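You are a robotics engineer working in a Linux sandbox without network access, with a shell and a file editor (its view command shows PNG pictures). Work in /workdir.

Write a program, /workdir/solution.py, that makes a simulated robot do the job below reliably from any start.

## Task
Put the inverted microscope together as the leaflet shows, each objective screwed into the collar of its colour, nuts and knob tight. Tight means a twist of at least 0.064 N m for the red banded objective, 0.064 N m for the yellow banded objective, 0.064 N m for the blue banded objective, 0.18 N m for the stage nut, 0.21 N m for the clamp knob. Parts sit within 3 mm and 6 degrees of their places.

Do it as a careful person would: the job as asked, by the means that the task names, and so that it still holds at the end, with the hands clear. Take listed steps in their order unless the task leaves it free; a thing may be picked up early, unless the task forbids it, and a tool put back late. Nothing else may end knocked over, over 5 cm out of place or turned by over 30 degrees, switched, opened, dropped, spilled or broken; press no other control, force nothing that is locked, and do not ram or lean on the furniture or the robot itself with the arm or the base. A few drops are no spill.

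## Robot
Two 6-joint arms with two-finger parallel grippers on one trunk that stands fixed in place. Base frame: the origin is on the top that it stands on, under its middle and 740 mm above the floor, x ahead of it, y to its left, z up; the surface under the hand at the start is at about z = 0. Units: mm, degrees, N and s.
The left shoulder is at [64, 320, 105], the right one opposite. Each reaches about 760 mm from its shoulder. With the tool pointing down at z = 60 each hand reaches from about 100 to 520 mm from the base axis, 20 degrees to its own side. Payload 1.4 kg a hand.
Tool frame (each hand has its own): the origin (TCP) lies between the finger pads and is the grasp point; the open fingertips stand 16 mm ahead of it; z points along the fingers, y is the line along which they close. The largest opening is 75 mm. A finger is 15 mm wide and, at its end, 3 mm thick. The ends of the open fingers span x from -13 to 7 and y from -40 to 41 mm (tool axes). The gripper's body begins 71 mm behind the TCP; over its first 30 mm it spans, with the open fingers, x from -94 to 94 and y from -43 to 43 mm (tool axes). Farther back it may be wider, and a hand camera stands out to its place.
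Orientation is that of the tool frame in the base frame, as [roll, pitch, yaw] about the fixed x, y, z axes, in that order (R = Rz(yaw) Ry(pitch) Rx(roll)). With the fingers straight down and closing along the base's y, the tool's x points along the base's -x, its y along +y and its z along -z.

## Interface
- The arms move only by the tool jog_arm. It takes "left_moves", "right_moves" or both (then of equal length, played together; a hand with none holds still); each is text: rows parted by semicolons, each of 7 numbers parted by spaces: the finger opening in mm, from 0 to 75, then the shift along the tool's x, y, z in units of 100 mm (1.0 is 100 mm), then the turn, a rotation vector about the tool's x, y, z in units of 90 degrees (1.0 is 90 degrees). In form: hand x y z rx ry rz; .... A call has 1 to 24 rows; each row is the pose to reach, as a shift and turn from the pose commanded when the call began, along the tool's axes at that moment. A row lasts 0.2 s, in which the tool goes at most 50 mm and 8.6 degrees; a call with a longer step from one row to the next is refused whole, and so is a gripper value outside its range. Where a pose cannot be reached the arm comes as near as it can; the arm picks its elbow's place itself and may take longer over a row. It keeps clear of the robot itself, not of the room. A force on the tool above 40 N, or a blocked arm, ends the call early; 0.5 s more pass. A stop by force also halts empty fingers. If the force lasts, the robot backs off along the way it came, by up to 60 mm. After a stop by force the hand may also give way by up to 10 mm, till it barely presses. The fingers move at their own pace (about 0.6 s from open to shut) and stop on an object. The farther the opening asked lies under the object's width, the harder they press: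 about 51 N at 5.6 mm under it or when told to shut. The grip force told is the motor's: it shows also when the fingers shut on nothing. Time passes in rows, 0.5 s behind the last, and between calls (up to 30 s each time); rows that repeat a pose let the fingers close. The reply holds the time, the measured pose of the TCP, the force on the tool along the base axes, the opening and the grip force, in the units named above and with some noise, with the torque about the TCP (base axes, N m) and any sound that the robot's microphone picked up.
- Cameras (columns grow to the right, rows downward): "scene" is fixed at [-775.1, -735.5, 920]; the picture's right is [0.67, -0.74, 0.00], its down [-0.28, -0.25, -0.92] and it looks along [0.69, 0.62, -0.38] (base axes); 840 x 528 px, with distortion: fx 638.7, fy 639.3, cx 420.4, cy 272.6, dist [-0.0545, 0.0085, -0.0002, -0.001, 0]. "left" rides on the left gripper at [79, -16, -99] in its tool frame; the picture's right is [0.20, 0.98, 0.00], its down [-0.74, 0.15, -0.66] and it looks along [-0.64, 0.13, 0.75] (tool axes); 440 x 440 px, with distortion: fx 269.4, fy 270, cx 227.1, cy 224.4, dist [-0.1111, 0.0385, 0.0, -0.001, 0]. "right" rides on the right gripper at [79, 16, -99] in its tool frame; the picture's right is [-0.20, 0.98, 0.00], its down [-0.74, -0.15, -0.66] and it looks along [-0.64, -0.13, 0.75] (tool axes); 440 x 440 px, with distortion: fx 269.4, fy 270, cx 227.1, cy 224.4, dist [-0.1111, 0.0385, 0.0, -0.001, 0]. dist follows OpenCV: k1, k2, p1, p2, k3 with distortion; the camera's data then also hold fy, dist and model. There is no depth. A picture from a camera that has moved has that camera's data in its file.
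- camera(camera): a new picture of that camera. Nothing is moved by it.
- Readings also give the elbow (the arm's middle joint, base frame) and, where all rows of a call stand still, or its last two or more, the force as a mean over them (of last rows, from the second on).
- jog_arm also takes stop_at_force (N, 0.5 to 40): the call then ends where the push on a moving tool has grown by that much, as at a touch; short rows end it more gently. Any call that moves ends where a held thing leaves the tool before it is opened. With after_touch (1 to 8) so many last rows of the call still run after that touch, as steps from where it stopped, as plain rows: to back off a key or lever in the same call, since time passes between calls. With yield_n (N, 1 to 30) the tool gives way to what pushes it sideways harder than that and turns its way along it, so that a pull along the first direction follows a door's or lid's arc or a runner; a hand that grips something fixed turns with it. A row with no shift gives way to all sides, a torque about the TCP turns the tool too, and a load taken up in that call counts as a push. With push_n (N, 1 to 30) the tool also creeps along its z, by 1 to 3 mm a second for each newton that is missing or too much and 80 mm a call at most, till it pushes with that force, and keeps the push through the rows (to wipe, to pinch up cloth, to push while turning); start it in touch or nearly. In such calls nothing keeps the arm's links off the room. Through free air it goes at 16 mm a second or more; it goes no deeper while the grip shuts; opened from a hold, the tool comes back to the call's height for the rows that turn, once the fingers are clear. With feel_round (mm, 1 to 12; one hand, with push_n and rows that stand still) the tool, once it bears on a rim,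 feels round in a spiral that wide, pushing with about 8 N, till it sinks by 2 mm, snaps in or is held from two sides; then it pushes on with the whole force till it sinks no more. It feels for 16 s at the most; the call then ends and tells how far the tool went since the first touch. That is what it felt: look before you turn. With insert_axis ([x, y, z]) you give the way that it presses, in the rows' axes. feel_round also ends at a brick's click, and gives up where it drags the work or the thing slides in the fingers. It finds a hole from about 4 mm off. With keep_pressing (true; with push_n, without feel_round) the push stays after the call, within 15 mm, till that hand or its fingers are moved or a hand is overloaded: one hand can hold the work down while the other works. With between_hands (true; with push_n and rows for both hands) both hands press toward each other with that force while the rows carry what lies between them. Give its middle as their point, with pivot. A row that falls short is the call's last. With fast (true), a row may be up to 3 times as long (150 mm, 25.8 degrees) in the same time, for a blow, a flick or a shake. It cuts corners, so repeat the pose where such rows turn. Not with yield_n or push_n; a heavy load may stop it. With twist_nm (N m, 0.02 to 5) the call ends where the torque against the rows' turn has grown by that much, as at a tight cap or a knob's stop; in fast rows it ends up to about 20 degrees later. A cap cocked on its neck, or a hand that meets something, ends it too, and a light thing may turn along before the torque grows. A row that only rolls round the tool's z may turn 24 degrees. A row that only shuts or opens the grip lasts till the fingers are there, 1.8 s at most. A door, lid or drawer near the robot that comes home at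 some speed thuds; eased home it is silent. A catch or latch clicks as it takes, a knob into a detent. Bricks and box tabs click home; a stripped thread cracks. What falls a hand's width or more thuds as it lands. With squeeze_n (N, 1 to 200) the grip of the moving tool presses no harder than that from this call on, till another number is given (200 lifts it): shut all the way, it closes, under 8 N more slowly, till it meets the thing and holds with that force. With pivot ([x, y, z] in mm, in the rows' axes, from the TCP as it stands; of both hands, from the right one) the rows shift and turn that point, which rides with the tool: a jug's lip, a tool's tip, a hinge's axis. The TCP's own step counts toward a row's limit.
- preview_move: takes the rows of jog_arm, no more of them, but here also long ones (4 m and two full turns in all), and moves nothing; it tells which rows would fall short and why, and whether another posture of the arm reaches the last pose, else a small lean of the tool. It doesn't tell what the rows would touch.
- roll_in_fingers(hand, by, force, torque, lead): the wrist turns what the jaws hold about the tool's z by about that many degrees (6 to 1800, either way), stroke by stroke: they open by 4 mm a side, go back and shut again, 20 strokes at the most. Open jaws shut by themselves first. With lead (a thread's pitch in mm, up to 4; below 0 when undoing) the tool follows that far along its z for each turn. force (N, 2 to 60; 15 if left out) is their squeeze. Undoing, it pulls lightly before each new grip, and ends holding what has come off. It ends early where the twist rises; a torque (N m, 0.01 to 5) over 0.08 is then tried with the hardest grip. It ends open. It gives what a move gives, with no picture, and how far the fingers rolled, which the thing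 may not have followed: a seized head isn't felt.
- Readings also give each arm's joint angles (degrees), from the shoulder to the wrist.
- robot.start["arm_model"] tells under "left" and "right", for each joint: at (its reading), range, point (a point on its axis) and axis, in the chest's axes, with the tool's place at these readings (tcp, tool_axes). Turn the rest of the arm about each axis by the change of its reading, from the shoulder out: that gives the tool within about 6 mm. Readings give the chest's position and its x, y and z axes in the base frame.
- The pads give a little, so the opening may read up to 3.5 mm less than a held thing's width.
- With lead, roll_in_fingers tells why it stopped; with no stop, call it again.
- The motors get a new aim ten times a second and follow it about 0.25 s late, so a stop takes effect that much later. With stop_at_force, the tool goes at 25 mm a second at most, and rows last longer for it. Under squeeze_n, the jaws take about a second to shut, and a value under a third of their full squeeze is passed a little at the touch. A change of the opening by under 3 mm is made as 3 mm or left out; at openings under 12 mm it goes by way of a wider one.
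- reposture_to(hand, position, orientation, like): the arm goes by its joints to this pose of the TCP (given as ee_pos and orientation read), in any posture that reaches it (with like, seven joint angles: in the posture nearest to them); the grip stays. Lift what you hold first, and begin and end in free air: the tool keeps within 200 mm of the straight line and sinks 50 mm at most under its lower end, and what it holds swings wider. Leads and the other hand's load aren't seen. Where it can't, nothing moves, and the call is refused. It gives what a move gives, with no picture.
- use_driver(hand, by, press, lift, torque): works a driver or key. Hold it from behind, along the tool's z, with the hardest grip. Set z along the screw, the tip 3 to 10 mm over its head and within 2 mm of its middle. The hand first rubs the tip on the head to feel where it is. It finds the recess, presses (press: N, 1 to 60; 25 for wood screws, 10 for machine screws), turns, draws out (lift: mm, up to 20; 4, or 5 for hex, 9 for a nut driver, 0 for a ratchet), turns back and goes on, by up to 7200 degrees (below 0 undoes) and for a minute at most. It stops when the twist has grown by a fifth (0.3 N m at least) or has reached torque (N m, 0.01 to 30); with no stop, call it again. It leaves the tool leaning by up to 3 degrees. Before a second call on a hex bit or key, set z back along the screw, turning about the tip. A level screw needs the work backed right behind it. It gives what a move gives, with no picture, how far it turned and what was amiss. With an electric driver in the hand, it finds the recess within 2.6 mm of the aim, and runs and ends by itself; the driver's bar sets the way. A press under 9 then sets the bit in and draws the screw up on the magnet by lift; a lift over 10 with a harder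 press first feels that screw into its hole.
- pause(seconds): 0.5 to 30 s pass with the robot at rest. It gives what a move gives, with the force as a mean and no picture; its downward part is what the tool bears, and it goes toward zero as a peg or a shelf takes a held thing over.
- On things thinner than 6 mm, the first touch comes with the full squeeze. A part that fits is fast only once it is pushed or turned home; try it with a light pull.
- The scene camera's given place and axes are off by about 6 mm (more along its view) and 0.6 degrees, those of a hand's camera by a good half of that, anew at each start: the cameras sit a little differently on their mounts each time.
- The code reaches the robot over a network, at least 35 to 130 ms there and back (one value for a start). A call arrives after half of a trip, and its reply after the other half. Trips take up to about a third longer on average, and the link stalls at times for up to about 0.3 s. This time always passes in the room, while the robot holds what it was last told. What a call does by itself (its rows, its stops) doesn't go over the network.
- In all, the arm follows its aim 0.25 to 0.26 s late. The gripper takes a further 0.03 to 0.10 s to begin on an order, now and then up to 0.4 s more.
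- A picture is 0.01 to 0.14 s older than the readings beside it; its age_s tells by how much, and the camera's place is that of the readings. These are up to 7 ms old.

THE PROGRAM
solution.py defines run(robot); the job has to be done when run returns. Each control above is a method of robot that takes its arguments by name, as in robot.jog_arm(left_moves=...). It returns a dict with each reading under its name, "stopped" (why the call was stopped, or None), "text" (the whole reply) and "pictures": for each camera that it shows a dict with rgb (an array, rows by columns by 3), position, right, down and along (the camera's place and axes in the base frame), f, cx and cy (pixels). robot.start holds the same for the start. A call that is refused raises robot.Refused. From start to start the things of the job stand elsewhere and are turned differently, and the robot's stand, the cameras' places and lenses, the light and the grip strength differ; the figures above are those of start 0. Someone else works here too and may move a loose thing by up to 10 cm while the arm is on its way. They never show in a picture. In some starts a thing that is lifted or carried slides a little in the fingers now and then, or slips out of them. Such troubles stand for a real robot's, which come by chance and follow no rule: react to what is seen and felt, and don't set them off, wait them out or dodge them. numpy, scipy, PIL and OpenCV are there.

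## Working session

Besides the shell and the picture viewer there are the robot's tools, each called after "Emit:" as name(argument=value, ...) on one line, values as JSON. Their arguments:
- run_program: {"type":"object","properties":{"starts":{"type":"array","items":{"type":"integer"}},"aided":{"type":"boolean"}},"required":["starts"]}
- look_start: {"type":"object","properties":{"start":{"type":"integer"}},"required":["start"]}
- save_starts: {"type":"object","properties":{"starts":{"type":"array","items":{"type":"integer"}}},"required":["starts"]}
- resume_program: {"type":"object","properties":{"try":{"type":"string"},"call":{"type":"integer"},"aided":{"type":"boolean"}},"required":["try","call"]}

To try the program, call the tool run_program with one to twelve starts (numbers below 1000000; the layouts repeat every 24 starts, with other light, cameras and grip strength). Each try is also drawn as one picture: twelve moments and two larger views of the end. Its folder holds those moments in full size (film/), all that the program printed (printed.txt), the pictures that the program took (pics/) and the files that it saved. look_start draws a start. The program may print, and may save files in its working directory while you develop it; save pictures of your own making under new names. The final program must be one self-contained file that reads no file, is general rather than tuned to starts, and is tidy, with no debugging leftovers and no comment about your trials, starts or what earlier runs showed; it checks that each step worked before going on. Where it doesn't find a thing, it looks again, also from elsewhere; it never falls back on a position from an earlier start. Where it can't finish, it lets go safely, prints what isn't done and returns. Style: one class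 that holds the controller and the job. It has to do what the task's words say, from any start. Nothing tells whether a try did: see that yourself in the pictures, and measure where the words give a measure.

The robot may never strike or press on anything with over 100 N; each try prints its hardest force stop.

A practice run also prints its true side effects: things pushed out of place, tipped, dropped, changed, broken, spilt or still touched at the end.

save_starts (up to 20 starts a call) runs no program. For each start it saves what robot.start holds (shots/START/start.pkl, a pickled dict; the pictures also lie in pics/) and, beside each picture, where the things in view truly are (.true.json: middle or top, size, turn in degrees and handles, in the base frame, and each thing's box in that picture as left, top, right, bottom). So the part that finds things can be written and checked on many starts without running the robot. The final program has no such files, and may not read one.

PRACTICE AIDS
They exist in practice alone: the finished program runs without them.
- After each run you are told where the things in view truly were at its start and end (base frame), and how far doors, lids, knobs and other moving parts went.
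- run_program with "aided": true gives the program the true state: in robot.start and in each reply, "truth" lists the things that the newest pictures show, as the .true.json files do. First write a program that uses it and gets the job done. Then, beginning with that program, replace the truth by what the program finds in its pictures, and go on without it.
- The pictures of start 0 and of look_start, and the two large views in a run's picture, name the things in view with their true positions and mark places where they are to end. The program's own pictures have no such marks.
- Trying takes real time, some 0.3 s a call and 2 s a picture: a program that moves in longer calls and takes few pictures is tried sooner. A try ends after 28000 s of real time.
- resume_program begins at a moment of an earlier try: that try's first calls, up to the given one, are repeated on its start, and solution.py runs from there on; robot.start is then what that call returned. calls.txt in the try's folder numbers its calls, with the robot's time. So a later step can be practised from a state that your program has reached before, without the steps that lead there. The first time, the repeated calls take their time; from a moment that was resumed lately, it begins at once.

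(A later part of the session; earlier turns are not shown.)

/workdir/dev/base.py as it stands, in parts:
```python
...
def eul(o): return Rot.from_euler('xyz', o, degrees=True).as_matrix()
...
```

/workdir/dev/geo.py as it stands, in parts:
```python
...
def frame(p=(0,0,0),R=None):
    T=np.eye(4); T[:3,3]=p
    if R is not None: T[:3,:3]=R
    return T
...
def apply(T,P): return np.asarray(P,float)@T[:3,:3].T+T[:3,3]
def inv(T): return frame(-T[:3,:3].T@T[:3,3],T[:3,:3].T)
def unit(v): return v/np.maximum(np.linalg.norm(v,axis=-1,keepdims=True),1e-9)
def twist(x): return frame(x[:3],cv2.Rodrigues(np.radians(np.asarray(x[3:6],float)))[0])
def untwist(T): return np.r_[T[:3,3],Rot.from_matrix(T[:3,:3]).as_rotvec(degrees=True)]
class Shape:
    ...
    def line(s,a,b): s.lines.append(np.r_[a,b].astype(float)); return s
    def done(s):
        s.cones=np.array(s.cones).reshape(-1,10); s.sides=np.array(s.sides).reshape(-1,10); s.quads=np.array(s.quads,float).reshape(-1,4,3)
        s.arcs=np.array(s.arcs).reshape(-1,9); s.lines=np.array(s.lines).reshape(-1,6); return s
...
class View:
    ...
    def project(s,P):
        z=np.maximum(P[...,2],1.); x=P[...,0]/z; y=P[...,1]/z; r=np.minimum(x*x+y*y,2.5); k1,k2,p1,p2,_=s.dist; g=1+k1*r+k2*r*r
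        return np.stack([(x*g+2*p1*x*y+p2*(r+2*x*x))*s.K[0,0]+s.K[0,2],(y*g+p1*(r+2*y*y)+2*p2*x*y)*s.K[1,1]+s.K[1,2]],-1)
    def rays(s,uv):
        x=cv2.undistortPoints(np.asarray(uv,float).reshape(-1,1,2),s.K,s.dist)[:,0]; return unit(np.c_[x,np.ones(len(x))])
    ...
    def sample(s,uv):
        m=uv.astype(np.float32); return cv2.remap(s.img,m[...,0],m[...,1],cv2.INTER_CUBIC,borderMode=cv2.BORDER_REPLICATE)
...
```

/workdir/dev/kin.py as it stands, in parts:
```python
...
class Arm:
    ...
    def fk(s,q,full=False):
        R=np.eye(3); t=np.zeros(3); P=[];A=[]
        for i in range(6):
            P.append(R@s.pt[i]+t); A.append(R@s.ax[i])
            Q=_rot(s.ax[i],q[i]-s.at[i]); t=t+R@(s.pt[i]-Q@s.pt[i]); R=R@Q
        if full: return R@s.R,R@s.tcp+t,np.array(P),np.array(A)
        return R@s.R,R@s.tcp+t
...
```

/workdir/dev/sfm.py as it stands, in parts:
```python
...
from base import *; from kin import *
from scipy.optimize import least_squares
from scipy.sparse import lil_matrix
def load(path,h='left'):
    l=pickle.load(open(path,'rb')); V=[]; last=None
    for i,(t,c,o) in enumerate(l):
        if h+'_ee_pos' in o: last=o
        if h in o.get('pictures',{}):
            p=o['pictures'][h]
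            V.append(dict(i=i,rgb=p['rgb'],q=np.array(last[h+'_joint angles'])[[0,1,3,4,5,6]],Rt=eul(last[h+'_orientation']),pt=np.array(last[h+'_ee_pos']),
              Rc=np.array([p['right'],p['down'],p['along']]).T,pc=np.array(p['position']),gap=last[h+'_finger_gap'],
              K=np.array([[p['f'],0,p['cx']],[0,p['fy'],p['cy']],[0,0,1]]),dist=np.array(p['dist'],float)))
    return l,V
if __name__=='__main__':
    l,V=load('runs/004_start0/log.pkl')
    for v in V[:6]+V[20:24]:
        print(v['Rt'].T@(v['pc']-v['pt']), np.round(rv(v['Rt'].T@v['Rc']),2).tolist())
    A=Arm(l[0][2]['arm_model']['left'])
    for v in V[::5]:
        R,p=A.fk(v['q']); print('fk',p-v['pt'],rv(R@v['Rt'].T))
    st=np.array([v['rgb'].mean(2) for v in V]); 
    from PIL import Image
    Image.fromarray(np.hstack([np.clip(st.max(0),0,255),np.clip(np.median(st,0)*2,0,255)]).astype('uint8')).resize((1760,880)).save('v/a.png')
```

View /workdir/v/a.png

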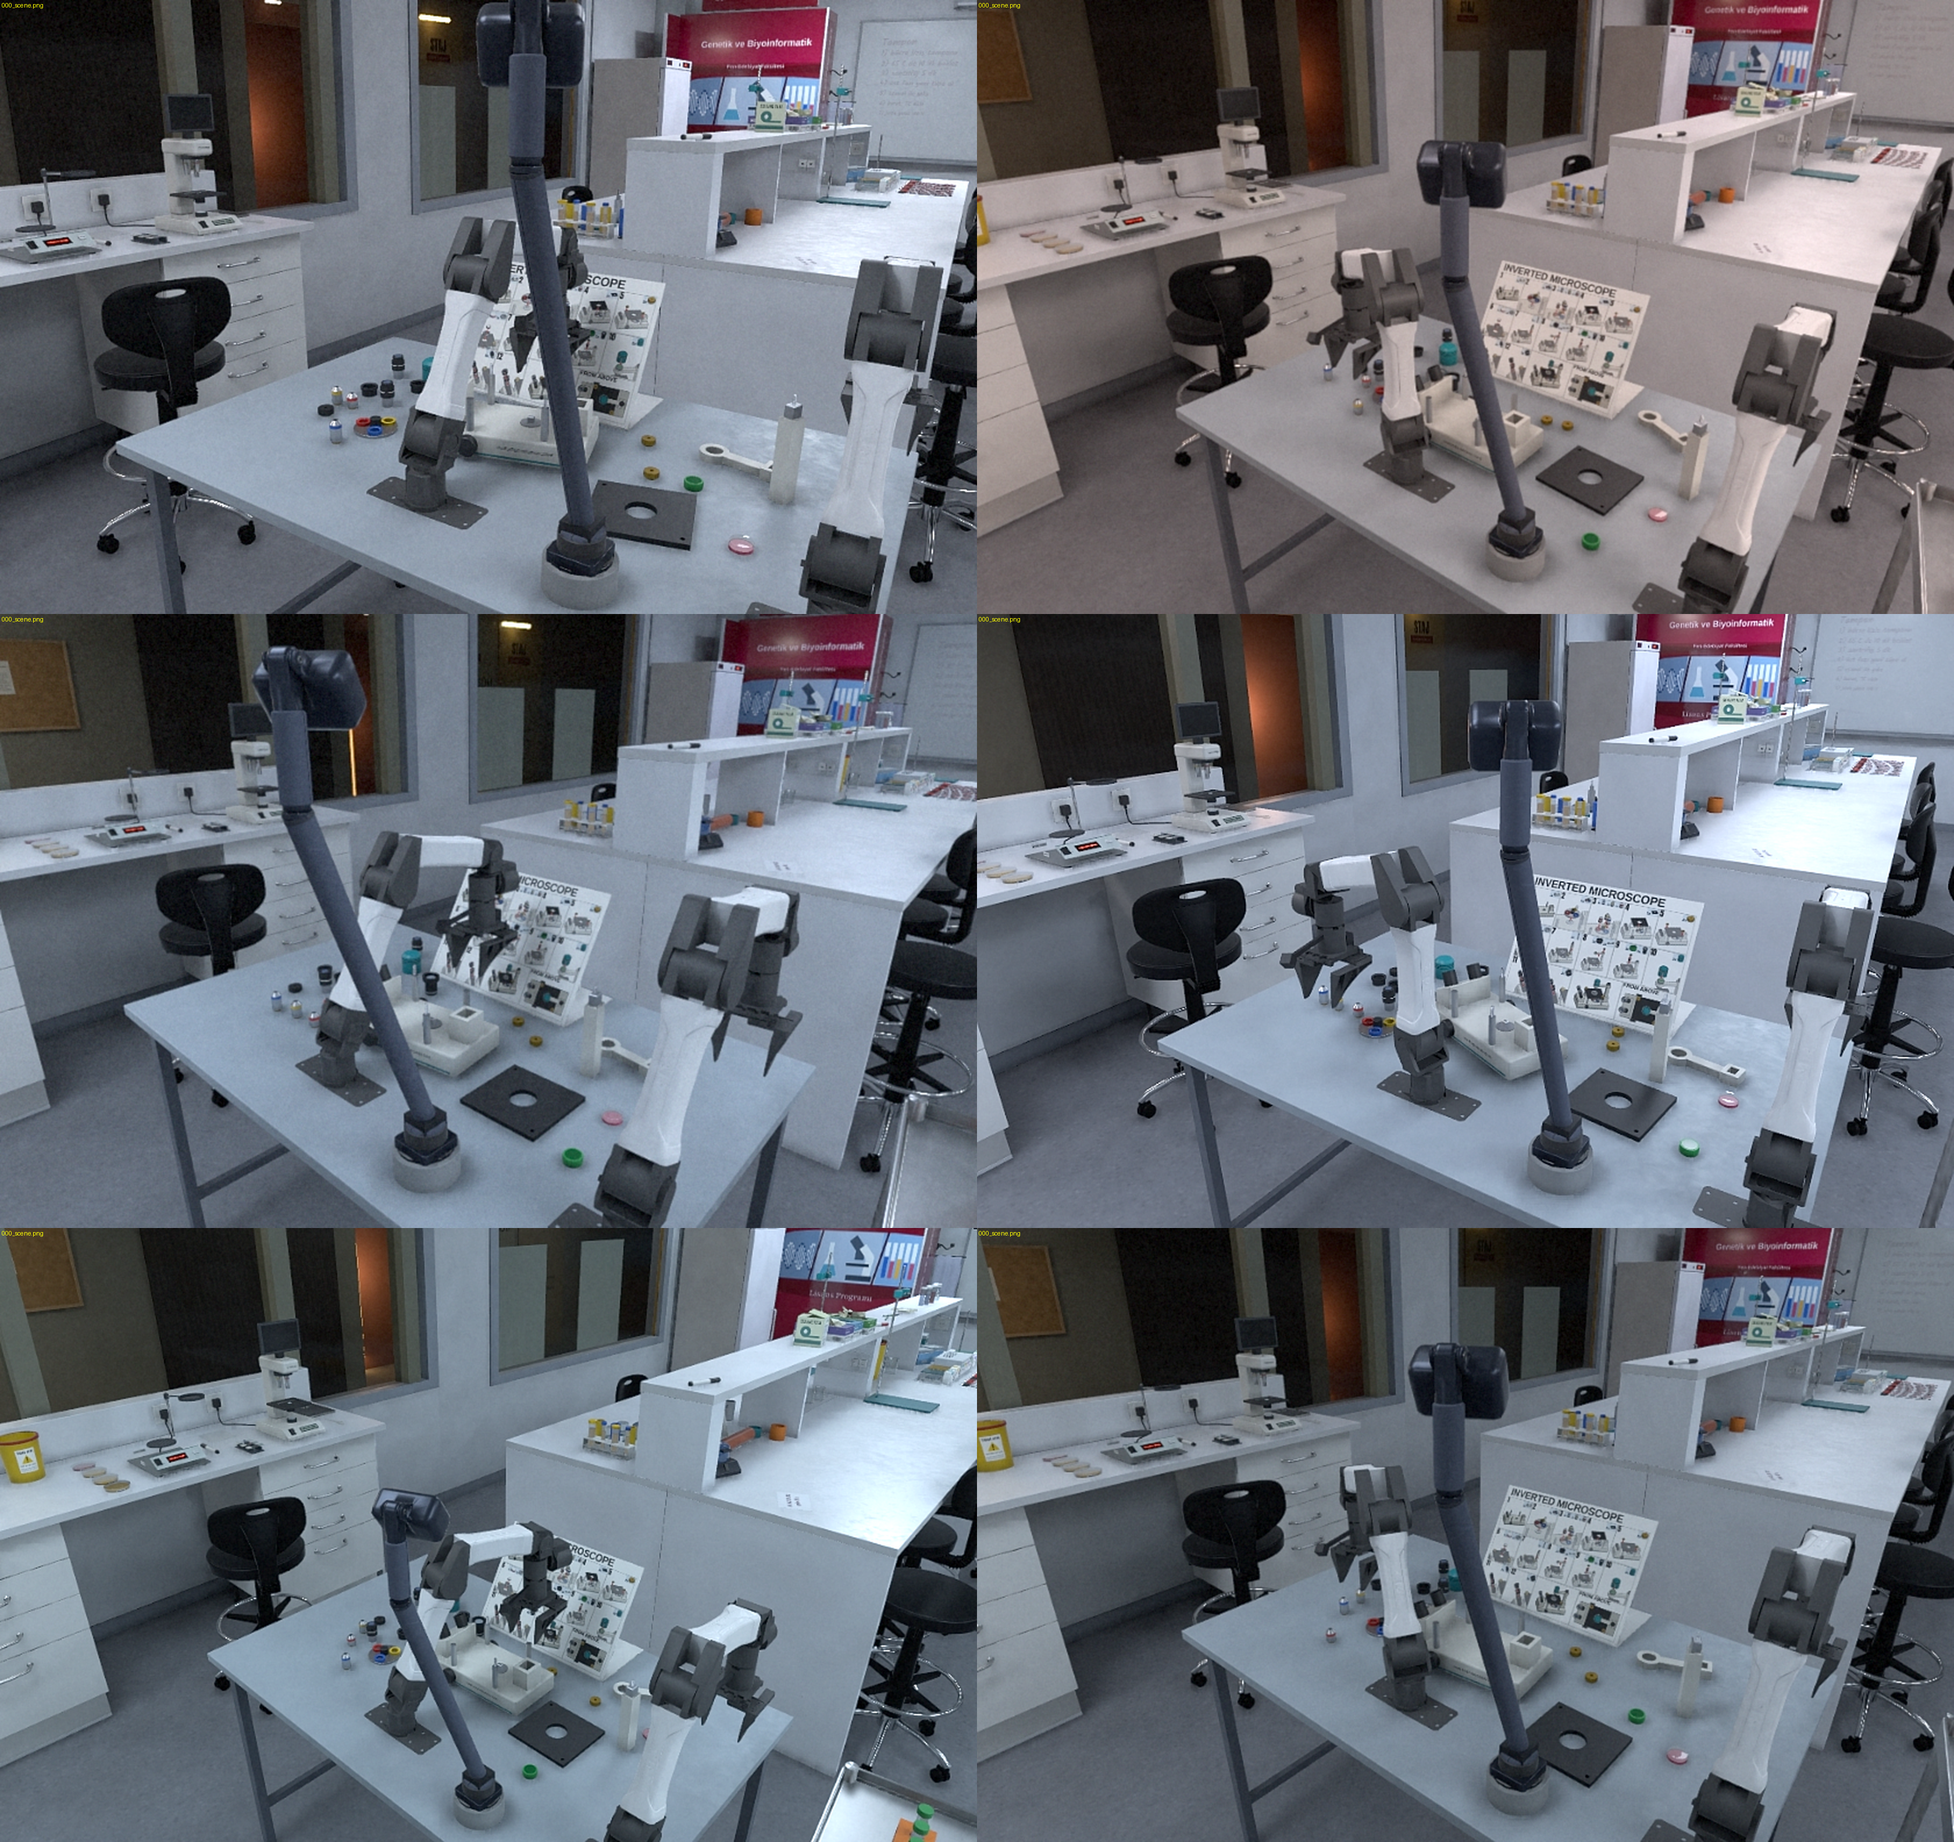

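View /workdir/v/b.png

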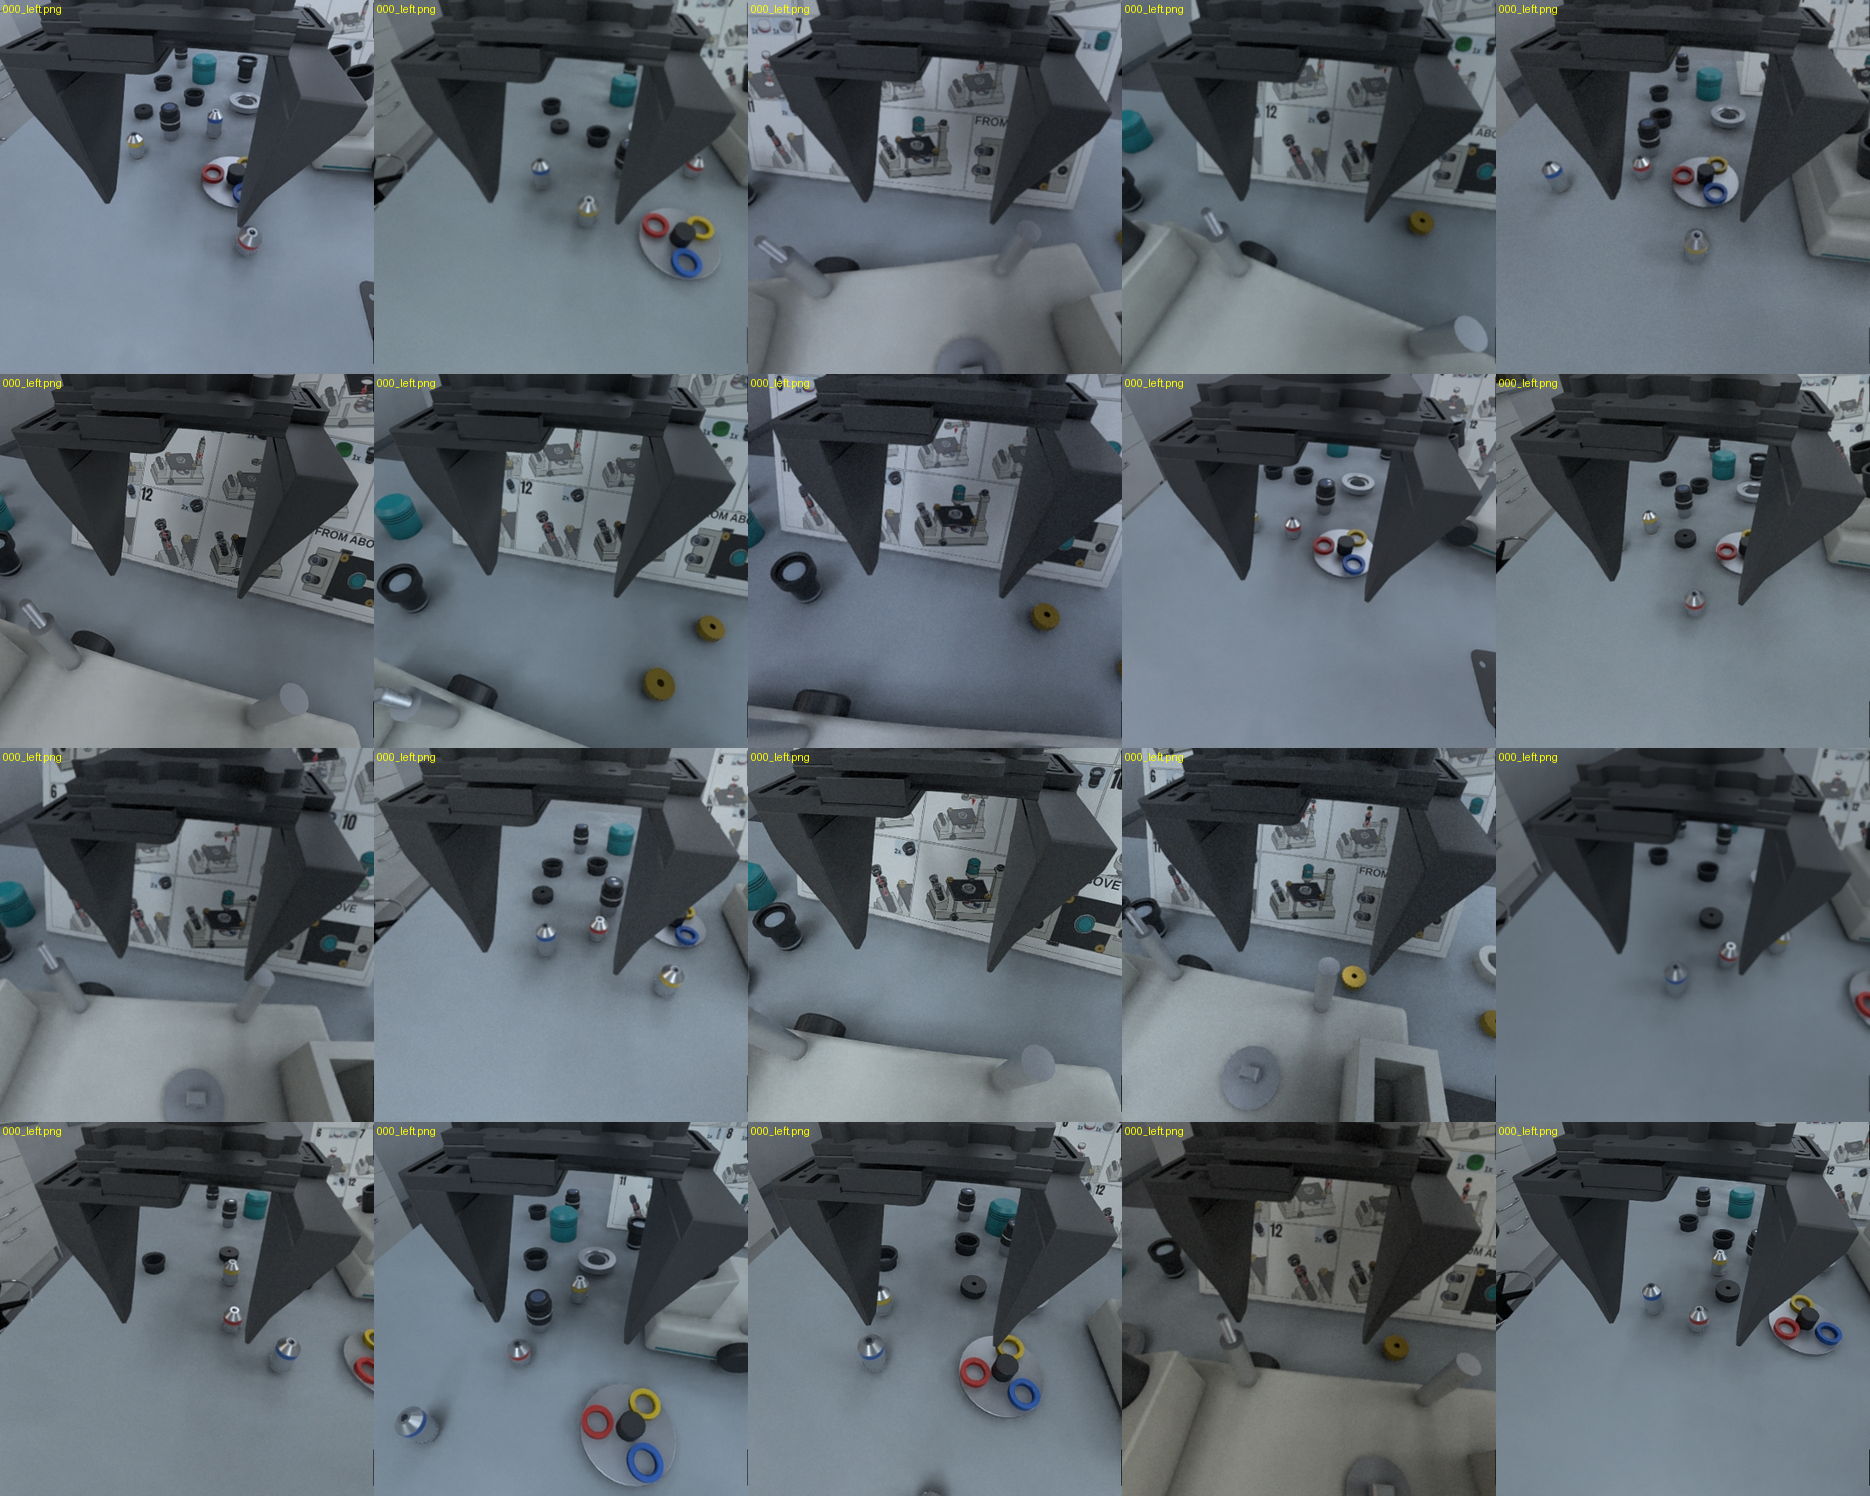

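```bash
cd /workdir; cat > dev/fing.py <<'E'
import sys; sys.path.insert(0,'dev')
from sfm import *
from fitd import *
def rec(o,h):
    p=o['pictures'][h]; w=View(p['rgb'],np.array([[p['f'],0,p['cx']],[0,p['fy'],p['cy']],[0,0,1]]),np.array(p['dist'],float))
    u,_,v=np.linalg.svd(np.array([p['right'],p['down'],p['along']]).T)
    return w,inv(frame(o[h+'_ee_pos'],eul(o[h+'_orientation'])))@frame(p['position'],u@v),o[h+'_finger_gap']
R=[]
for s in range(20):
    o=pickle.load(open(f'shots/{s}/start.pkl','rb')); R+=[rec(o,'left'),rec(o,'right')]
for i in (0,1):
    M=np.array([untwist(r[1]) for r in R[i::2]]); print(M.mean(0).round(3).tolist(),M.std(0))
    print(np.array([[r[0].K[0,0],r[0].K[0,2],r[0].K[1,2],*r[0].dist[:2]] for r in R[i::2]]).T)
l,V=load('runs/005_start0/log.pkl'); M0=R[0][1]
S=[(View(v['rgb'],v['K'],v['dist']),M0,v['gap']) for v in V[-8:]]
D=dict(x0=6.5,y0=2.2,x1=6.5,y1=7.,x2=6.5,y2=8.5,x3=6.5,y3=24.,f0=-6.,f1=-48.,tz=15.,tx=0.)
def fing(d,gap):
    g=type('d',(),d); s=Shape()
    for a in (1,-1):
        P=lambda x,y,z:(x,a*(y+gap/2),z)
        s.line(P(g.x0,g.y0,12),P(g.x1,g.y1,-9)).line(P(g.x2,g.y2,-16),P(g.x3,g.y3,-52))
        if gap>50 or a>0: s.line(P(g.f0,0,8),P(g.f1,0,-45))
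    return s.done()
def far(uv,w,M,y):
    d=M[:3,:3]@w.rays([uv])[0]; o=M[:3,3]+[-4.4,-3.7,4.3]; return o+d*(y-o[1])/d[1]
for uv in ((303.5,217),(300,250),(297,280),(295,320),(292,353)): print(far(uv,S[0][0],M0,37.45))
for uv in ((160,185),(153,222),(143,270),(135,320),(124,374)): print(far(uv,S[0][0],M0,-37.45))
for uv in ((263.5,209),(258,250),(254,300),(249.5,349)): print(far(uv,S[0][0],M0,15.05))
E
python dev/fing.py
```

```text
[79.025, -16.556, -99.388, -34.362, -27.955, 74.712] [0.47 0.41 0.15 0.06 0.05 0.06]
[[269.4  269.4  269.4  269.4  269.4  269.4  269.4  269.4  269.4  269.4  269.4  269.4  269.4  269.4  269.4  269.4  269.4  269.4  269.4  269.4 ]
 [227.1  227.1  227.1  227.1  227.1  227.1  227.1  227.1  227.1  227.1  227.1  227.1  227.1  227.1  227.1  227.1  227.1  227.1  227.1  227.1 ]
 [224.4  224.4  224.4  224.4  224.4  224.4  224.4  224.4  224.4  224.4  224.4  224.4  224.4  224.4  224.4  224.4  224.4  224.4  224.4  224.4 ]
 [ -0.11  -0.11  -0.11  -0.11  -0.11  -0.11  -0.11  -0.11  -0.11  -0.11  -0.11  -0.11  -0.11  -0.11  -0.11  -0.11  -0.11  -0.11  -0.11  -0.11]
 [  0.04   0.04   0.04   0.04   0.04   0.04   0.04   0.04   0.04   0.04   0.04   0.04   0.04   0.04   0.04   0.04   0.04   0.04   0.04   0.04]]
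[79.028, 16.377, -99.865, -29.512, -36.235, 96.835] [0.31 0.18 0.17 0.05 0.06 0.06]
[[269.4  269.4  269.4  269.4  269.4  269.4  269.4  269.4  269.4  269.4  269.4  269.4  269.4  269.4  269.4  269.4  269.4  269.4  269.4  269.4 ]
 [227.1  227.1  227.1  227.1  227.1  227.1  227.1  227.1  227.1  227.1  227.1  227.1  227.1  227.1  227.1  227.1  227.1  227.1  227.1  227.1 ]
 [224.4  224.4  224.4  224.4  224.4  224.4  224.4  224.4  224.4  224.4  224.4  224.4  224.4  224.4  224.4  224.4  224.4  224.4  224.4  224.4 ]
 [ -0.11  -0.11  -0.11  -0.11  -0.11  -0.11  -0.11  -0.11  -0.11  -0.11  -0.11  -0.11  -0.11  -0.11  -0.11  -0.11  -0.11  -0.11  -0.11  -0.11]
 [  0.04   0.04   0.04   0.04   0.04   0.04   0.04   0.04   0.04   0.04   0.04   0.04   0.04   0.04   0.04   0.04   0.04   0.04   0.04   0.04]]
[-3.65 37.45 12.41]
[-15.4   37.45  -0.25]
[-25.45  37.45 -11.8 ]
[-36.1   37.45 -28.24]
[-45.69  37.45 -40.64]
[ -2.47 -37.45  17.55]
[-13.77 -37.45   2.34]
[-24.09 -37.45 -18.77]
[-38.51 -37.45 -35.48]
[-45.86 -37.45 -55.93]
[-2.2  15.05 11.44]
[-16.78  15.05  -3.12]
[-29.69  15.05 -23.55]
[-41.94  15.05 -41.89]
```

```bash
cd /workdir; python - <<'E'
import sys; sys.path.insert(0,'dev')
from sfm import *
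np.set_printoptions(precision=2)
for s in range(20):
    o=pickle.load(open(f'shots/{s}/start.pkl','rb')); p=o['pictures']['left']; R=eul(o['left_orientation'])
    print(s,p['position'],p['right'],o['left_ee_pos'],R.T@(np.array(p['position'])-o['left_ee_pos']),p['age_s'])
l,V=load('runs/004_start0/log.pkl')
print(np.array([v['Rt'].T@(v['pc']-v['pt']) for v in V[:20]]).T)
print(l[3][2]['text'])
E
```

```text
0 [ -8.9 554.2 230.6] [-0.21  0.98  0.  ] [70.2, 570.7, 131.1] [ 79.36 -15.91 -99.39] 0.021
1 [  8.2 624.5 231.3] [-0.21  0.98  0.01] [87.4, 642.4, 132.0] [ 79.09 -16.93 -99.56] 0.04
2 [320.1 280.3 220.8] [-0.21  0.98 -0.01] [399.4, 297.1, 121.9] [ 78.69 -16.91 -99.36] 0.024
3 [318.9 280.9 223.9] [-0.21  0.98 -0.01] [398.6, 296.9, 124.9] [ 79.41 -16.24 -99.19] 0.046
4 [ 65.8 541.5 229.2] [-0.19  0.98  0.01] [144.1, 557.8, 129.9] [ 78.36 -16.33 -99.25] 0.031
5 [317.8 280.5 231.4] [-0.21  0.98 -0.  ] [396.1, 297.2, 131.1] [ 79.03 -17.26 -99.63] 0.104
6 [319.3 282.  228.7] [-0.21  0.98 -0.01] [398.5, 297.5, 129.5] [ 78.91 -15.74 -99.39] 0.026
7 [320.4 281.3 219.3] [-0.21  0.98 -0.01] [399.3, 297.2, 120.4] [ 78.26 -15.97 -99.39] 0.025
8 [ -8.8 553.5 231.2] [-0.21  0.98  0.  ] [70.7, 570.5, 131.6] [ 79.56 -16.55 -99.63] 0.03
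9 [ -8.9 552.7 241.3] [-0.21  0.98  0.01] [70.0, 570.6, 142.0] [ 79.2  -16.83 -99.25] 0.114
10 [319.1 281.3 231.7] [-0.21  0.98 -0.01] [396.7, 297.4, 131.9] [ 78.18 -16.52 -99.28] 0.106
11 [  7.9 624.1 231.4] [-0.21  0.98  0.01] [87.0, 642.7, 132.1] [ 79.37 -17.15 -99.35] 0.042
12 [320.2 281.1 215.4] [-0.21  0.98 -0.01] [399.9, 297.5, 116.7] [ 78.72 -16.64 -99.44] 0.09
13 [308.4 203.9 235.4] [-0.2   0.98 -0.01] [388.5, 219.5, 135.9] [ 80.02 -16.54 -99.41] 0.026
14 [  7.8 624.5 229.3] [-0.21  0.98  0.01] [86.4, 642.6, 130.0] [ 79.04 -16.82 -99.18] 0.033
15 [  7.1 624.3 231.7] [-0.2   0.98  0.01] [86.5, 642.3, 132.5] [ 79.46 -17.03 -99.32] 0.078
16 [ 79.2 521.  236.2] [-0.21  0.98  0.  ] [157.9, 538.0, 136.3] [ 79.43 -16.69 -99.38] 0.027
17 [109.4 608.9 219.1] [-0.21  0.98  0.01] [187.5, 626.8, 119.4] [ 78.51 -16.76 -99.58] 0.044
18 [319.8 283.  220.3] [-0.2   0.98 -0.  ] [399.0, 298.7, 121.5] [ 78.65 -16.18 -99.16] 0.105
19 [  7.6 625.  232. ] [-0.21  0.98  0.01] [86.6, 642.4, 132.4] [ 79.26 -16.12 -99.61] 0.105
[[ 79.36  79.48  79.42  78.57  78.45  78.65  78.83  78.84  79.17  79.71  78.77  79.11  79.12  79.46  79.55  79.57  79.17  79.17  79.53  79.45]
 [-15.91 -15.64 -15.75 -15.76 -15.63 -15.68 -15.73 -15.38 -15.43 -15.92 -15.45 -15.94 -15.76 -16.34 -16.65 -16.48 -15.84 -16.12 -15.59 -16.09]
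 [-99.39 -99.6  -99.53 -99.31 -99.15 -99.2  -99.41 -99.56 -99.13 -99.39 -99.14 -98.94 -99.78 -99.31 -99.38 -99.19 -99.5  -99.38 -99.23 -99.18]]
t: 2.5
left_ee_pos: [191.4, 521.2, 69.5]
left_orientation: [-179.9, -0.1, 179.8]
left_contact_force: [-1.2, -1.0, 0.3]
left_wrist_torque: [-0.05, 0.05, -0.03]
left_finger_gap: 74.9
left_gripper_force: 0.0
left_joint angles: [-51.6, 3.8, 0.0, 113.4, 63.0, 90.0, -51.8]
left_elbow: [83.1, 329.0, 368.0]
right_ee_pos: [397.7, -297.8, 129.5]
right_orientation: [179.9, -0.5, 179.7]
right_contact_force: [-0.4, 0.1, -0.8]
right_wrist_torque: [0.01, 0.02, -0.03]
right_finger_gap: 74.9
right_gripper_force: 0.0
right_joint angles: [0.3, 25.3, 0.0, 72.6, 82.6, 89.9, 0.6]
right_elbow: [192.9, -299.1, 344.1]
left joints allow a turn about the tool's z of: [60.0, -180.0]
chest position: [-0.1, -0.1, 104.9]
chest axes: [[1.0, 0.0, 0.0], [0.0, 1.0, 0.0], [0.0, 0.0, 1.0]]
```

```bash
cd /workdir; python - <<'E'
import sys; sys.path.insert(0,'dev')
from sfm import *
from geo import *
np.set_printoptions(precision=3)
l,V=load('runs/005_start0/log.pkl')
O=[o for t,c,o in l if 't' in o]
for k in ('right_ee_pos','right_orientation','right_joint angles','right_contact_force','right_wrist_torque','chest position'):
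    a=np.array([o[k] for o in O]); a=np.where(a<-170,a+360,a) if 'ori' in k else a; print(k,a.mean(0),a.std(0))
A=Arm(l[0][2]['arm_model']['left'])
E=[]
for o in O:
    R,p=A.fk(np.array(o['left_joint angles'])[[0,1,3,4,5,6]]); E.append(untwist(inv(frame(p,R))@frame(o['left_ee_pos'],eul(o['left_orientation']))))
print(np.mean(E,0),np.std(E,0))
E=[]
for v in V:
    R,p=A.fk(v['q']); u,_,w=np.linalg.svd(v['Rc']); E.append(untwist(inv(frame(p,R))@frame(v['pc'],u@w)))
print(np.array(E)[-10:]); print(np.mean(E,0),np.std(E,0))
for v in V[-8:]: print(v['pc'].tolist(),v['Rc'][:,0].tolist(),v['pt'],v['q'])
E
```

```text
right_ee_pos [ 397.772 -297.805  129.501] [0.045 0.021 0.011]
right_orientation [179.9    -0.401 179.7  ] [0.    0.011 0.   ]
right_joint angles [ 0.298 25.3    0.    72.6   82.6   89.9    0.6  ] [0.015 0.    0.    0.    0.    0.    0.   ]
right_contact_force [-0.008 -0.071  0.032] [0.499 0.475 0.436]
right_wrist_torque [-0.003  0.003  0.003] [0.018 0.02  0.02 ]
chest position [ -0.1  -0.1 104.9] [0. 0. 0.]
[ 0.053  0.002 -0.029 -0.025 -0.002 -0.005] [0.194 0.18  0.206 0.047 0.057 0.046]
[[ 79.621 -15.698 -99.034 -34.354 -27.896  74.738]
 [ 79.618 -16.143 -99.954 -34.349 -27.948  74.676]
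 [ 79.559 -15.855 -99.15  -34.314 -27.855  74.709]
 [ 79.695 -15.855 -99.306 -34.404 -27.876  74.723]
 [ 79.595 -15.555 -99.207 -34.389 -27.821  74.656]
 [ 79.475 -15.688 -99.106 -34.378 -27.804  74.702]
 [ 79.515 -15.86  -99.25  -34.434 -27.941  74.701]
 [ 79.308 -15.758 -99.516 -34.469 -27.95   74.622]
 [ 79.694 -15.83  -99.388 -34.4   -27.861  74.68 ]
 [ 79.594 -15.73  -99.389 -34.42  -27.875  74.642]]
[ 79.626 -16.158 -99.489 -34.374 -27.919  74.694] [0.2   0.334 0.291 0.051 0.062 0.04 ]
[250.4, 253.5, 201.0] [-0.2016, 0.9795, -0.0013] [329.9 268.9 101.7] [ 5.6  9.6 99.4 70.9 89.9  5.5]
[250.5, 253.7, 200.9] [-0.2031, 0.9792, -0.0017] [329.9 269.2 101.5] [ 5.5  9.7 99.4 70.9 89.8  5.5]
[250.6, 254.0, 200.8] [-0.2044, 0.9789, -0.0016] [329.8 269.7 101.6] [ 5.5  9.7 99.4 70.9 89.8  5.5]
[250.8, 254.2, 200.7] [-0.2055, 0.9787, -0.0013] [329.8 270.  101.5] [ 5.4  9.7 99.4 70.9 89.8  5.5]
[251.5, 254.3, 200.9] [-0.2065, 0.9784, -0.0017] [330.8 269.7 101.3] [ 5.3  9.9 99.2 71.  89.8  5.5]
[251.3, 254.1, 200.5] [-0.206, 0.9785, -0.0014] [330.4 269.6 100.8] [ 5.4  9.9 99.4 70.9 89.8  5.5]
[251.2, 254.0, 200.6] [-0.2055, 0.9786, -0.0013] [330.4 269.4 100.9] [ 5.4  9.9 99.3 70.9 89.8  5.5]
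[251.3, 254.1, 200.6] [-0.2061, 0.9785, -0.0015] [330.5 269.6 101. ] [ 5.4  9.9 99.3 70.9 89.8  5.5]
```

```bash
cd /workdir; python - <<'E'
s=open('dev/fing.py').read()
s=s[:s.index('def far')].replace("    print(np.array([[r[0].K","    #print(np.array([[r[0].K").replace("f0=-6.,f1=-48.","f0=-8.,f1=-44.")
s+='''
from scipy.optimize import least_squares
Mn=[frame((79.1,-16.3,-99.4),R[0][1][:3,:3]),frame((79.1,16.3,-99.4),R[1][1][:3,:3])]
def lines(d,gap,hand):
    g=type('d',(),d); L=[]
    for a in (1,-1):
        P=lambda x,y,z:(x,a*(y+gap/2),z)
        L+=[(P(g.x0,g.y0,12),P(g.x1,g.y1,-9),(0,a,0)),(P(g.x2,g.y2,-16),P(g.x3,g.y3,-52),(0,a,0))]
        if gap>55 or a*(1-2*hand)>0 and gap>10: L.append((P(g.f0,0,8),P(g.f1,0,-45),(0,-a,0)))
    return np.array(L,float)
t=np.linspace(0,1,25)[None,:,None]
def pts(d,gap,hand,C,w):
    L=lines(d,gap,hand); P=(L[:,None,0]*(1-t)+L[:,None,1]*t).reshape(-1,3); Tn=np.repeat(L[:,1]-L[:,0],25,0); O=np.repeat(L[:,2],25,0)
    f=lambda Q:w.project(apply(inv(C),Q)); uv=f(P); n=unit(f(P+Tn*.001)-uv)[:,::-1]*[1,-1]; n*=np.sign(((f(P+O*.1)-uv)*n).sum(1))[:,None]
    return uv,n
def meas(w,uv,n,reach):
    st=np.arange(-reach-1,reach+1.01,.25); prof=w.sample(uv[:,None]+n[:,None]*st[None,:,None]).mean(2); g=(prof[:,6:]-prof[:,:-6]); st=st[3:-3]
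    j=np.clip((g*np.exp(-.5*(st/reach)**2)).argmax(1),1,len(st)-2); i=np.arange(len(j)); return st[j],np.clip(g[i,j]/15,0,1)
ALL=[(r[0],i%2,r[2],i) for i,r in enumerate(R)]+[(s[0],0,s[2],0) for s in S]
keys=[k for k in D if k not in('tz','tx')]; X6=np.zeros((40,6))
cam=lambda h,x:twist(np.r_[x[:3],0,0,0])@Mn[h]@twist(np.r_[0,0,0,x[3:]])
G=np.array(np.meshgrid(*[np.arange(-10,10.1,2)]*3)).reshape(3,-1).T
for w,h,gap,i in ALL[:40]:
    gr=w.img.mean(2); sc=[]
    for g in G:
        uv,n=pts(D,gap,h,cam(h,np.r_[g,0,0,0]),w); sc.append(np.clip(w.sample((uv+2.5*n)[None])[0].mean(1)-w.sample((uv-2.5*n)[None])[0].mean(1),-20,20).mean())
    X6[i,:3]=G[np.argmax(sc)]
from scipy.sparse import lil_matrix
for reach in (6,4,3,2,2):
    ms=[]
    for w,h,gap,i in ALL:
        uv,n=pts(D,gap,h,cam(h,X6[i]),w); r,g=meas(w,uv,n,reach); ms.append((uv+n*r[:,None],n,g))
    def res(x,split=False):
        d=dict(D,**dict(zip(keys,x))); Xs=x[len(keys):].reshape(40,6)
        out=[((pts(d,gap,h,cam(h,Xs[i]),w)[0]-m[0])*m[1]).sum(1)*m[2] for (w,h,gap,i),m in zip(ALL,ms)]
        return out if split else np.r_[np.concatenate(out)/.3,(Xs/([3.5]*3+[.4]*3)).ravel()]
    x=np.r_[[D[k] for k in keys],X6.ravel()]; o=res(x,True); Sp=lil_matrix((sum(map(len,o))+240,len(x)),dtype=int); a=0
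    for (w,h,gap,i),r in zip(ALL,o): Sp[a:a+len(r),:len(keys)]=1; Sp[a:a+len(r),len(keys)+6*i:len(keys)+6*i+6]=1; a+=len(r)
    for k in range(240): Sp[a+k,len(keys)+k]=1
    x=least_squares(res,x,jac_sparsity=Sp,loss='soft_l1',max_nfev=12,x_scale='jac',tr_options=dict(atol=1e-9,btol=1e-9,maxiter=2000)).x; D.update(zip(keys,x)); X6=x[len(keys):].reshape(40,6)
    print({k:round(float(v),2) for k,v in D.items()},np.array([np.median(np.abs(r)) for r in res(x,True)]))
print(X6[::2]); print(X6[::2].mean(0),X6[1::2].mean(0),X6.std(0))
pickle.dump((D,X6),open('dev/fing.pkl','wb'))
'''
open('dev/fing.py','w').write(s)
E
time python dev/fing.py
```

```text
[79.025, -16.556, -99.388, -34.362, -27.955, 74.712] [0.47 0.41 0.15 0.06 0.05 0.06]
[79.028, 16.377, -99.865, -29.512, -36.235, 96.835] [0.31 0.18 0.17 0.05 0.06 0.06]
{'x0': 7.19, 'y0': 2.4, 'x1': 6.72, 'y1': 6.61, 'x2': 6.72, 'y2': 8.2, 'x3': 6.46, 'y3': 23.55, 'f0': -8.64, 'f1': -46.67, 'tz': 15.0, 'tx': 0.0} [0.24 0.15 0.49 0.18 0.21 0.22 0.15 0.13 0.16 0.15 0.28 0.16 0.18 0.21 0.22 0.25 0.23 0.14 0.13 0.17 0.29 0.33 0.3  0.2  0.28 0.26 0.22 0.21 0.19 0.2  0.17 0.23 0.17
 0.19 0.16 0.14 0.23 0.15 0.17 0.6  0.21 0.22 0.16 0.18 0.19 2.02 0.17 0.23]
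{'x0': 7.32, 'y0': 2.38, 'x1': 7.18, 'y1': 6.33, 'x2': 7.74, 'y2': 7.39, 'x3': 7.95, 'y3': 22.28, 'f0': -10.0, 'f1': -47.07, 'tz': 15.0, 'tx': 0.0} [0.17 0.18 0.2  0.13 0.16 0.11 0.17 0.11 0.12 0.13 0.18 0.12 0.15 0.14 0.14 0.17 0.15 0.09 0.18 0.16 0.19 0.17 0.15 0.16 0.19 0.13 0.15 0.13 0.14 0.13 0.13 0.16 0.17
 0.16 0.13 0.13 0.19 0.15 0.15 0.17 0.21 0.22 0.14 0.28 0.62 1.45 0.28 0.24]
{'x0': 8.56, 'y0': 2.36, 'x1': 8.24, 'y1': 6.4, 'x2': 9.54, 'y2': 6.57, 'x3': 10.19, 'y3': 20.91, 'f0': -9.08, 'f1': -44.91, 'tz': 15.0, 'tx': 0.0} [0.31 0.09 0.13 0.11 0.13 0.09 0.15 0.11 0.08 0.06 0.15 0.07 0.09 0.09 0.15 0.11 0.11 0.07 0.07 0.07 0.15 0.11 0.14 0.11 0.14 0.11 0.09 0.07 0.14 0.1  0.08 0.13 0.08
 0.1  0.07 0.07 0.11 0.11 0.09 0.12 0.28 0.24 0.17 0.39 0.77 1.06 0.34 0.37]
{'x0': 8.52, 'y0': 2.42, 'x1': 8.19, 'y1': 6.5, 'x2': 9.52, 'y2': 6.82, 'x3': 10.36, 'y3': 20.93, 'f0': -9.69, 'f1': -45.36, 'tz': 15.0, 'tx': 0.0} [0.27 0.06 0.09 0.05 0.06 0.04 0.11 0.03 0.05 0.04 0.05 0.06 0.08 0.04 0.07 0.06 0.04 0.04 0.03 0.05 0.19 0.06 0.06 0.05 0.11 0.07 0.05 0.05 0.06 0.06 0.09 0.08 0.1
 0.05 0.04 0.03 0.11 0.04 0.05 0.07 0.27 0.23 0.24 0.3  0.74 0.91 0.29 0.27]
{'x0': 8.56, 'y0': 2.45, 'x1': 8.24, 'y1': 6.52, 'x2': 9.6, 'y2': 6.86, 'x3': 10.4, 'y3': 21.01, 'f0': -9.82, 'f1': -45.39, 'tz': 15.0, 'tx': 0.0} [0.26 0.07 0.12 0.03 0.05 0.03 0.06 0.02 0.03 0.05 0.02 0.03 0.05 0.05 0.06 0.05 0.03 0.03 0.03 0.04 0.17 0.01 0.06 0.02 0.12 0.05 0.03 0.03 0.06 0.03 0.05 0.11 0.04
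 0.04 0.03 0.04 0.11 0.04 0.05 0.06 0.25 0.25 0.24 0.25 0.74 0.98 0.25 0.26]
[[-2.58 -2.54  2.6   0.12 -0.49 -0.34]
 [-0.63 -6.52 -0.72  0.56  2.22 -1.24]
 [ 0.95 -4.89 -0.74  0.12  1.7  -1.29]
 [ 3.23 -3.38 -1.49  0.13  1.28 -1.19]
 [ 0.11 -4.93  2.99  0.14  1.96 -1.21]
 [-0.11 -8.28  0.52 -0.15  2.   -1.72]
 [ 0.72 -6.73  0.59 -0.12  1.87 -1.56]
 [ 0.53  0.29  4.12 -0.28  1.37 -1.24]
 [ 1.56 -4.3  -3.72 -0.27  1.92 -1.41]
 [-3.26 -6.07 -0.73 -0.04  2.48 -1.76]
 [-1.59 -4.55 -3.52 -0.35  2.39 -1.34]
 [-3.06 -8.33  2.73 -0.2   2.27 -1.36]
 [-2.44 -8.2   5.17 -0.34  2.01 -1.59]
 [-1.71 -3.19  2.26 -0.1   2.03 -1.62]
 [ 3.2  -2.85 -6.4   0.14  1.57 -1.01]
 [ 5.44 -1.71 -4.16  0.11  1.3  -0.76]
 [ 1.59  0.81  1.71  0.23  1.08 -0.67]
 [ 0.77 -2.55 -1.39  0.2   1.51 -0.87]
 [ 2.01 -5.57 -0.13  0.09  1.6  -1.34]
 [ 0.6  -6.8   0.42 -0.12  2.02 -1.81]]
[ 0.27 -4.51  0.01 -0.01  1.7  -1.27] [-0.35  4.62  0.07  0.   -1.95  1.41] [2.24 5.1  3.01 0.22 1.89 1.37]
real	0m17.550s
user	0m17.578s
sys	0m0.168s
```

```bash
cd /workdir; python - <<'E'
s=open('dev/fing.py').read()
s=s.replace("P(g.f0,0,8),P(g.f1,0,-45)","P(g.f0,g.g0,8),P(g.f1,g.g1,-45)").replace("tz=15.,","g0=0.,g1=0.,bias=0.,tz=15.,")
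s=s.replace("    return uv,n\n","    return uv+n*d['bias'],n\n")
a=s.index("from scipy.sparse import lil_matrix")
s=s[:a]+'''
nk=len(keys); sig=np.array([2.6]*3+[.25]*3)
for reach in (6,5,4,3,3,2,2,2,2):
    H=np.zeros((nk+240,nk+240)); b=np.zeros(nk+240); st=[]; RS=[]
    for w,h,gap,i in ALL:
        uv,n=pts(D,gap,h,cam(h,X6[i]),w); r,g=meas(w,uv,n,reach); f=lambda d,x:((pts(d,gap,h,cam(h,x),w)[0]-uv)*n).sum(1)/.01
        J=np.array([f({**D,k:D[k]+.01},X6[i]) for k in keys]+[f(D,X6[i]+e*.01) for e in np.eye(6)]).T
        wt=g/(1+(r/(.25*reach))**2)/.6**2; c=list(range(nk))+list(range(nk+6*i,nk+6*i+6)); H[np.ix_(c,c)]+=J.T@(J*wt[:,None]); b[c]+=J.T@(wt*r); st.append(np.median(np.abs(r))); RS.append(np.median(r.reshape(-1,25),1))
    j=np.arange(nk,nk+240); H[j,j]+=np.tile(1/sig**2,40); b[j]-=(X6/sig**2).ravel(); H[range(nk),range(nk)]+=.01
    cov=np.linalg.inv(H); d=cov@b; X6+=d[nk:].reshape(40,6)
    for k,v in zip(keys,d): D[k]+=v
print({k:round(float(v),2) for k,v in D.items()},np.sqrt(np.diag(cov))[:nk],np.array(st))
for r in RS[:6]+RS[-8:]: print(r)
print(X6[::2]); print(X6[::2].mean(0),X6[1::2].mean(0),X6.std(0))
pickle.dump((D,X6),open('dev/fing.pkl','wb'))
'''
open('dev/fing.py','w').write(s)
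E
time python dev/fing.py
```

```text
[79.025, -16.556, -99.388, -34.362, -27.955, 74.712] [0.47 0.41 0.15 0.06 0.05 0.06]
[79.028, 16.377, -99.865, -29.512, -36.235, 96.835] [0.31 0.18 0.17 0.05 0.06 0.06]
{'x0': 6.58, 'y0': 2.92, 'x1': 6.56, 'y1': 6.68, 'x2': 6.92, 'y2': 8.37, 'x3': 6.62, 'y3': 23.71, 'f0': -10.05, 'f1': -58.22, 'g0': -0.29, 'g1': 2.77, 'bias': 0.17, 'tz': 15.0, 'tx': 0.0} [0.45 0.25 0.44 0.22 0.45 0.26 0.45 0.25 0.74 0.79 0.21 0.18 0.53] [0.   0.   0.25 0.   0.   0.   0.   0.   0.   0.   0.   0.   0.   0.   0.   0.   0.   0.   0.   0.   0.25 0.   0.   0.   0.   0.   0.   0.   0.   0.   0.   0.   0.12
 0.   0.   0.   0.   0.   0.   0.   0.   0.25 0.   0.   0.25 1.5  0.   0.  ]
[0. 0. 0. 0. 0. 0.]
[0. 0. 0. 0. 0. 0.]
[-0.25  0.    0.    0.    0.    0.  ]
[0. 0. 0. 0. 0. 0.]
[0. 0. 0. 0. 0. 0.]
[0. 0. 0. 0. 0. 0.]
[0. 0. 0. 0. 0. 0.]
[ 0.    0.    0.25 -0.25 -0.25  0.25]
[0. 0. 0. 0. 0.]
[0. 0. 0. 0. 0.]
[0.25 0.25 0.   0.25 0.25]
[-1.5 -1.5 -1.5 -2. ]
[0. 0. 0. 0. 0.]
[0. 0. 0. 0. 0. 0.]
[[-3.93 -3.43  4.01 -0.11 -0.14 -0.01]
 [-0.02 -1.06 -0.79  0.42  0.07  0.22]
 [ 1.01 -0.3  -0.71  0.1  -0.07  0.02]
 [ 3.12  0.31 -1.39  0.04 -0.14 -0.09]
 [ 0.26 -0.11  2.99  0.11  0.06  0.16]
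 [ 0.32 -3.1   0.41 -0.14 -0.03 -0.21]
 [ 0.94 -1.78  0.4  -0.06 -0.05 -0.11]
 [-0.17  3.96  4.34 -0.17 -0.01 -0.14]
 [ 1.57  0.71 -3.89 -0.22  0.01 -0.05]
 [-2.92  0.3  -1.12  0.09 -0.01 -0.17]
 [-1.6   1.29 -3.73 -0.21  0.15  0.1 ]
 [-2.56 -2.57  2.47 -0.13 -0.03  0.25]
 [-2.09 -2.83  4.91 -0.22 -0.14  0.01]
 [-1.86  2.04  2.21  0.02  0.   -0.21]
 [ 3.04  1.24 -6.32  0.08  0.02  0.11]
 [ 5.27  1.69 -3.82 -0.05  0.01  0.21]
 [ 0.92  3.4   1.98  0.18  0.08  0.14]
 [ 0.39  1.12 -1.32  0.2   0.09  0.17]
 [ 2.22 -1.26 -0.15  0.   -0.08 -0.05]
 [ 0.99 -1.39  0.28 -0.11 -0.07 -0.25]]
[ 0.25 -0.09  0.04 -0.01 -0.01  0.  ] [-0.25 -0.41 -0.04  0.02  0.    0.03] [2.23 1.82 3.07 0.17 0.09 0.17]
real	0m12.862s
user	0m13.768s
sys	0m0.168s
```

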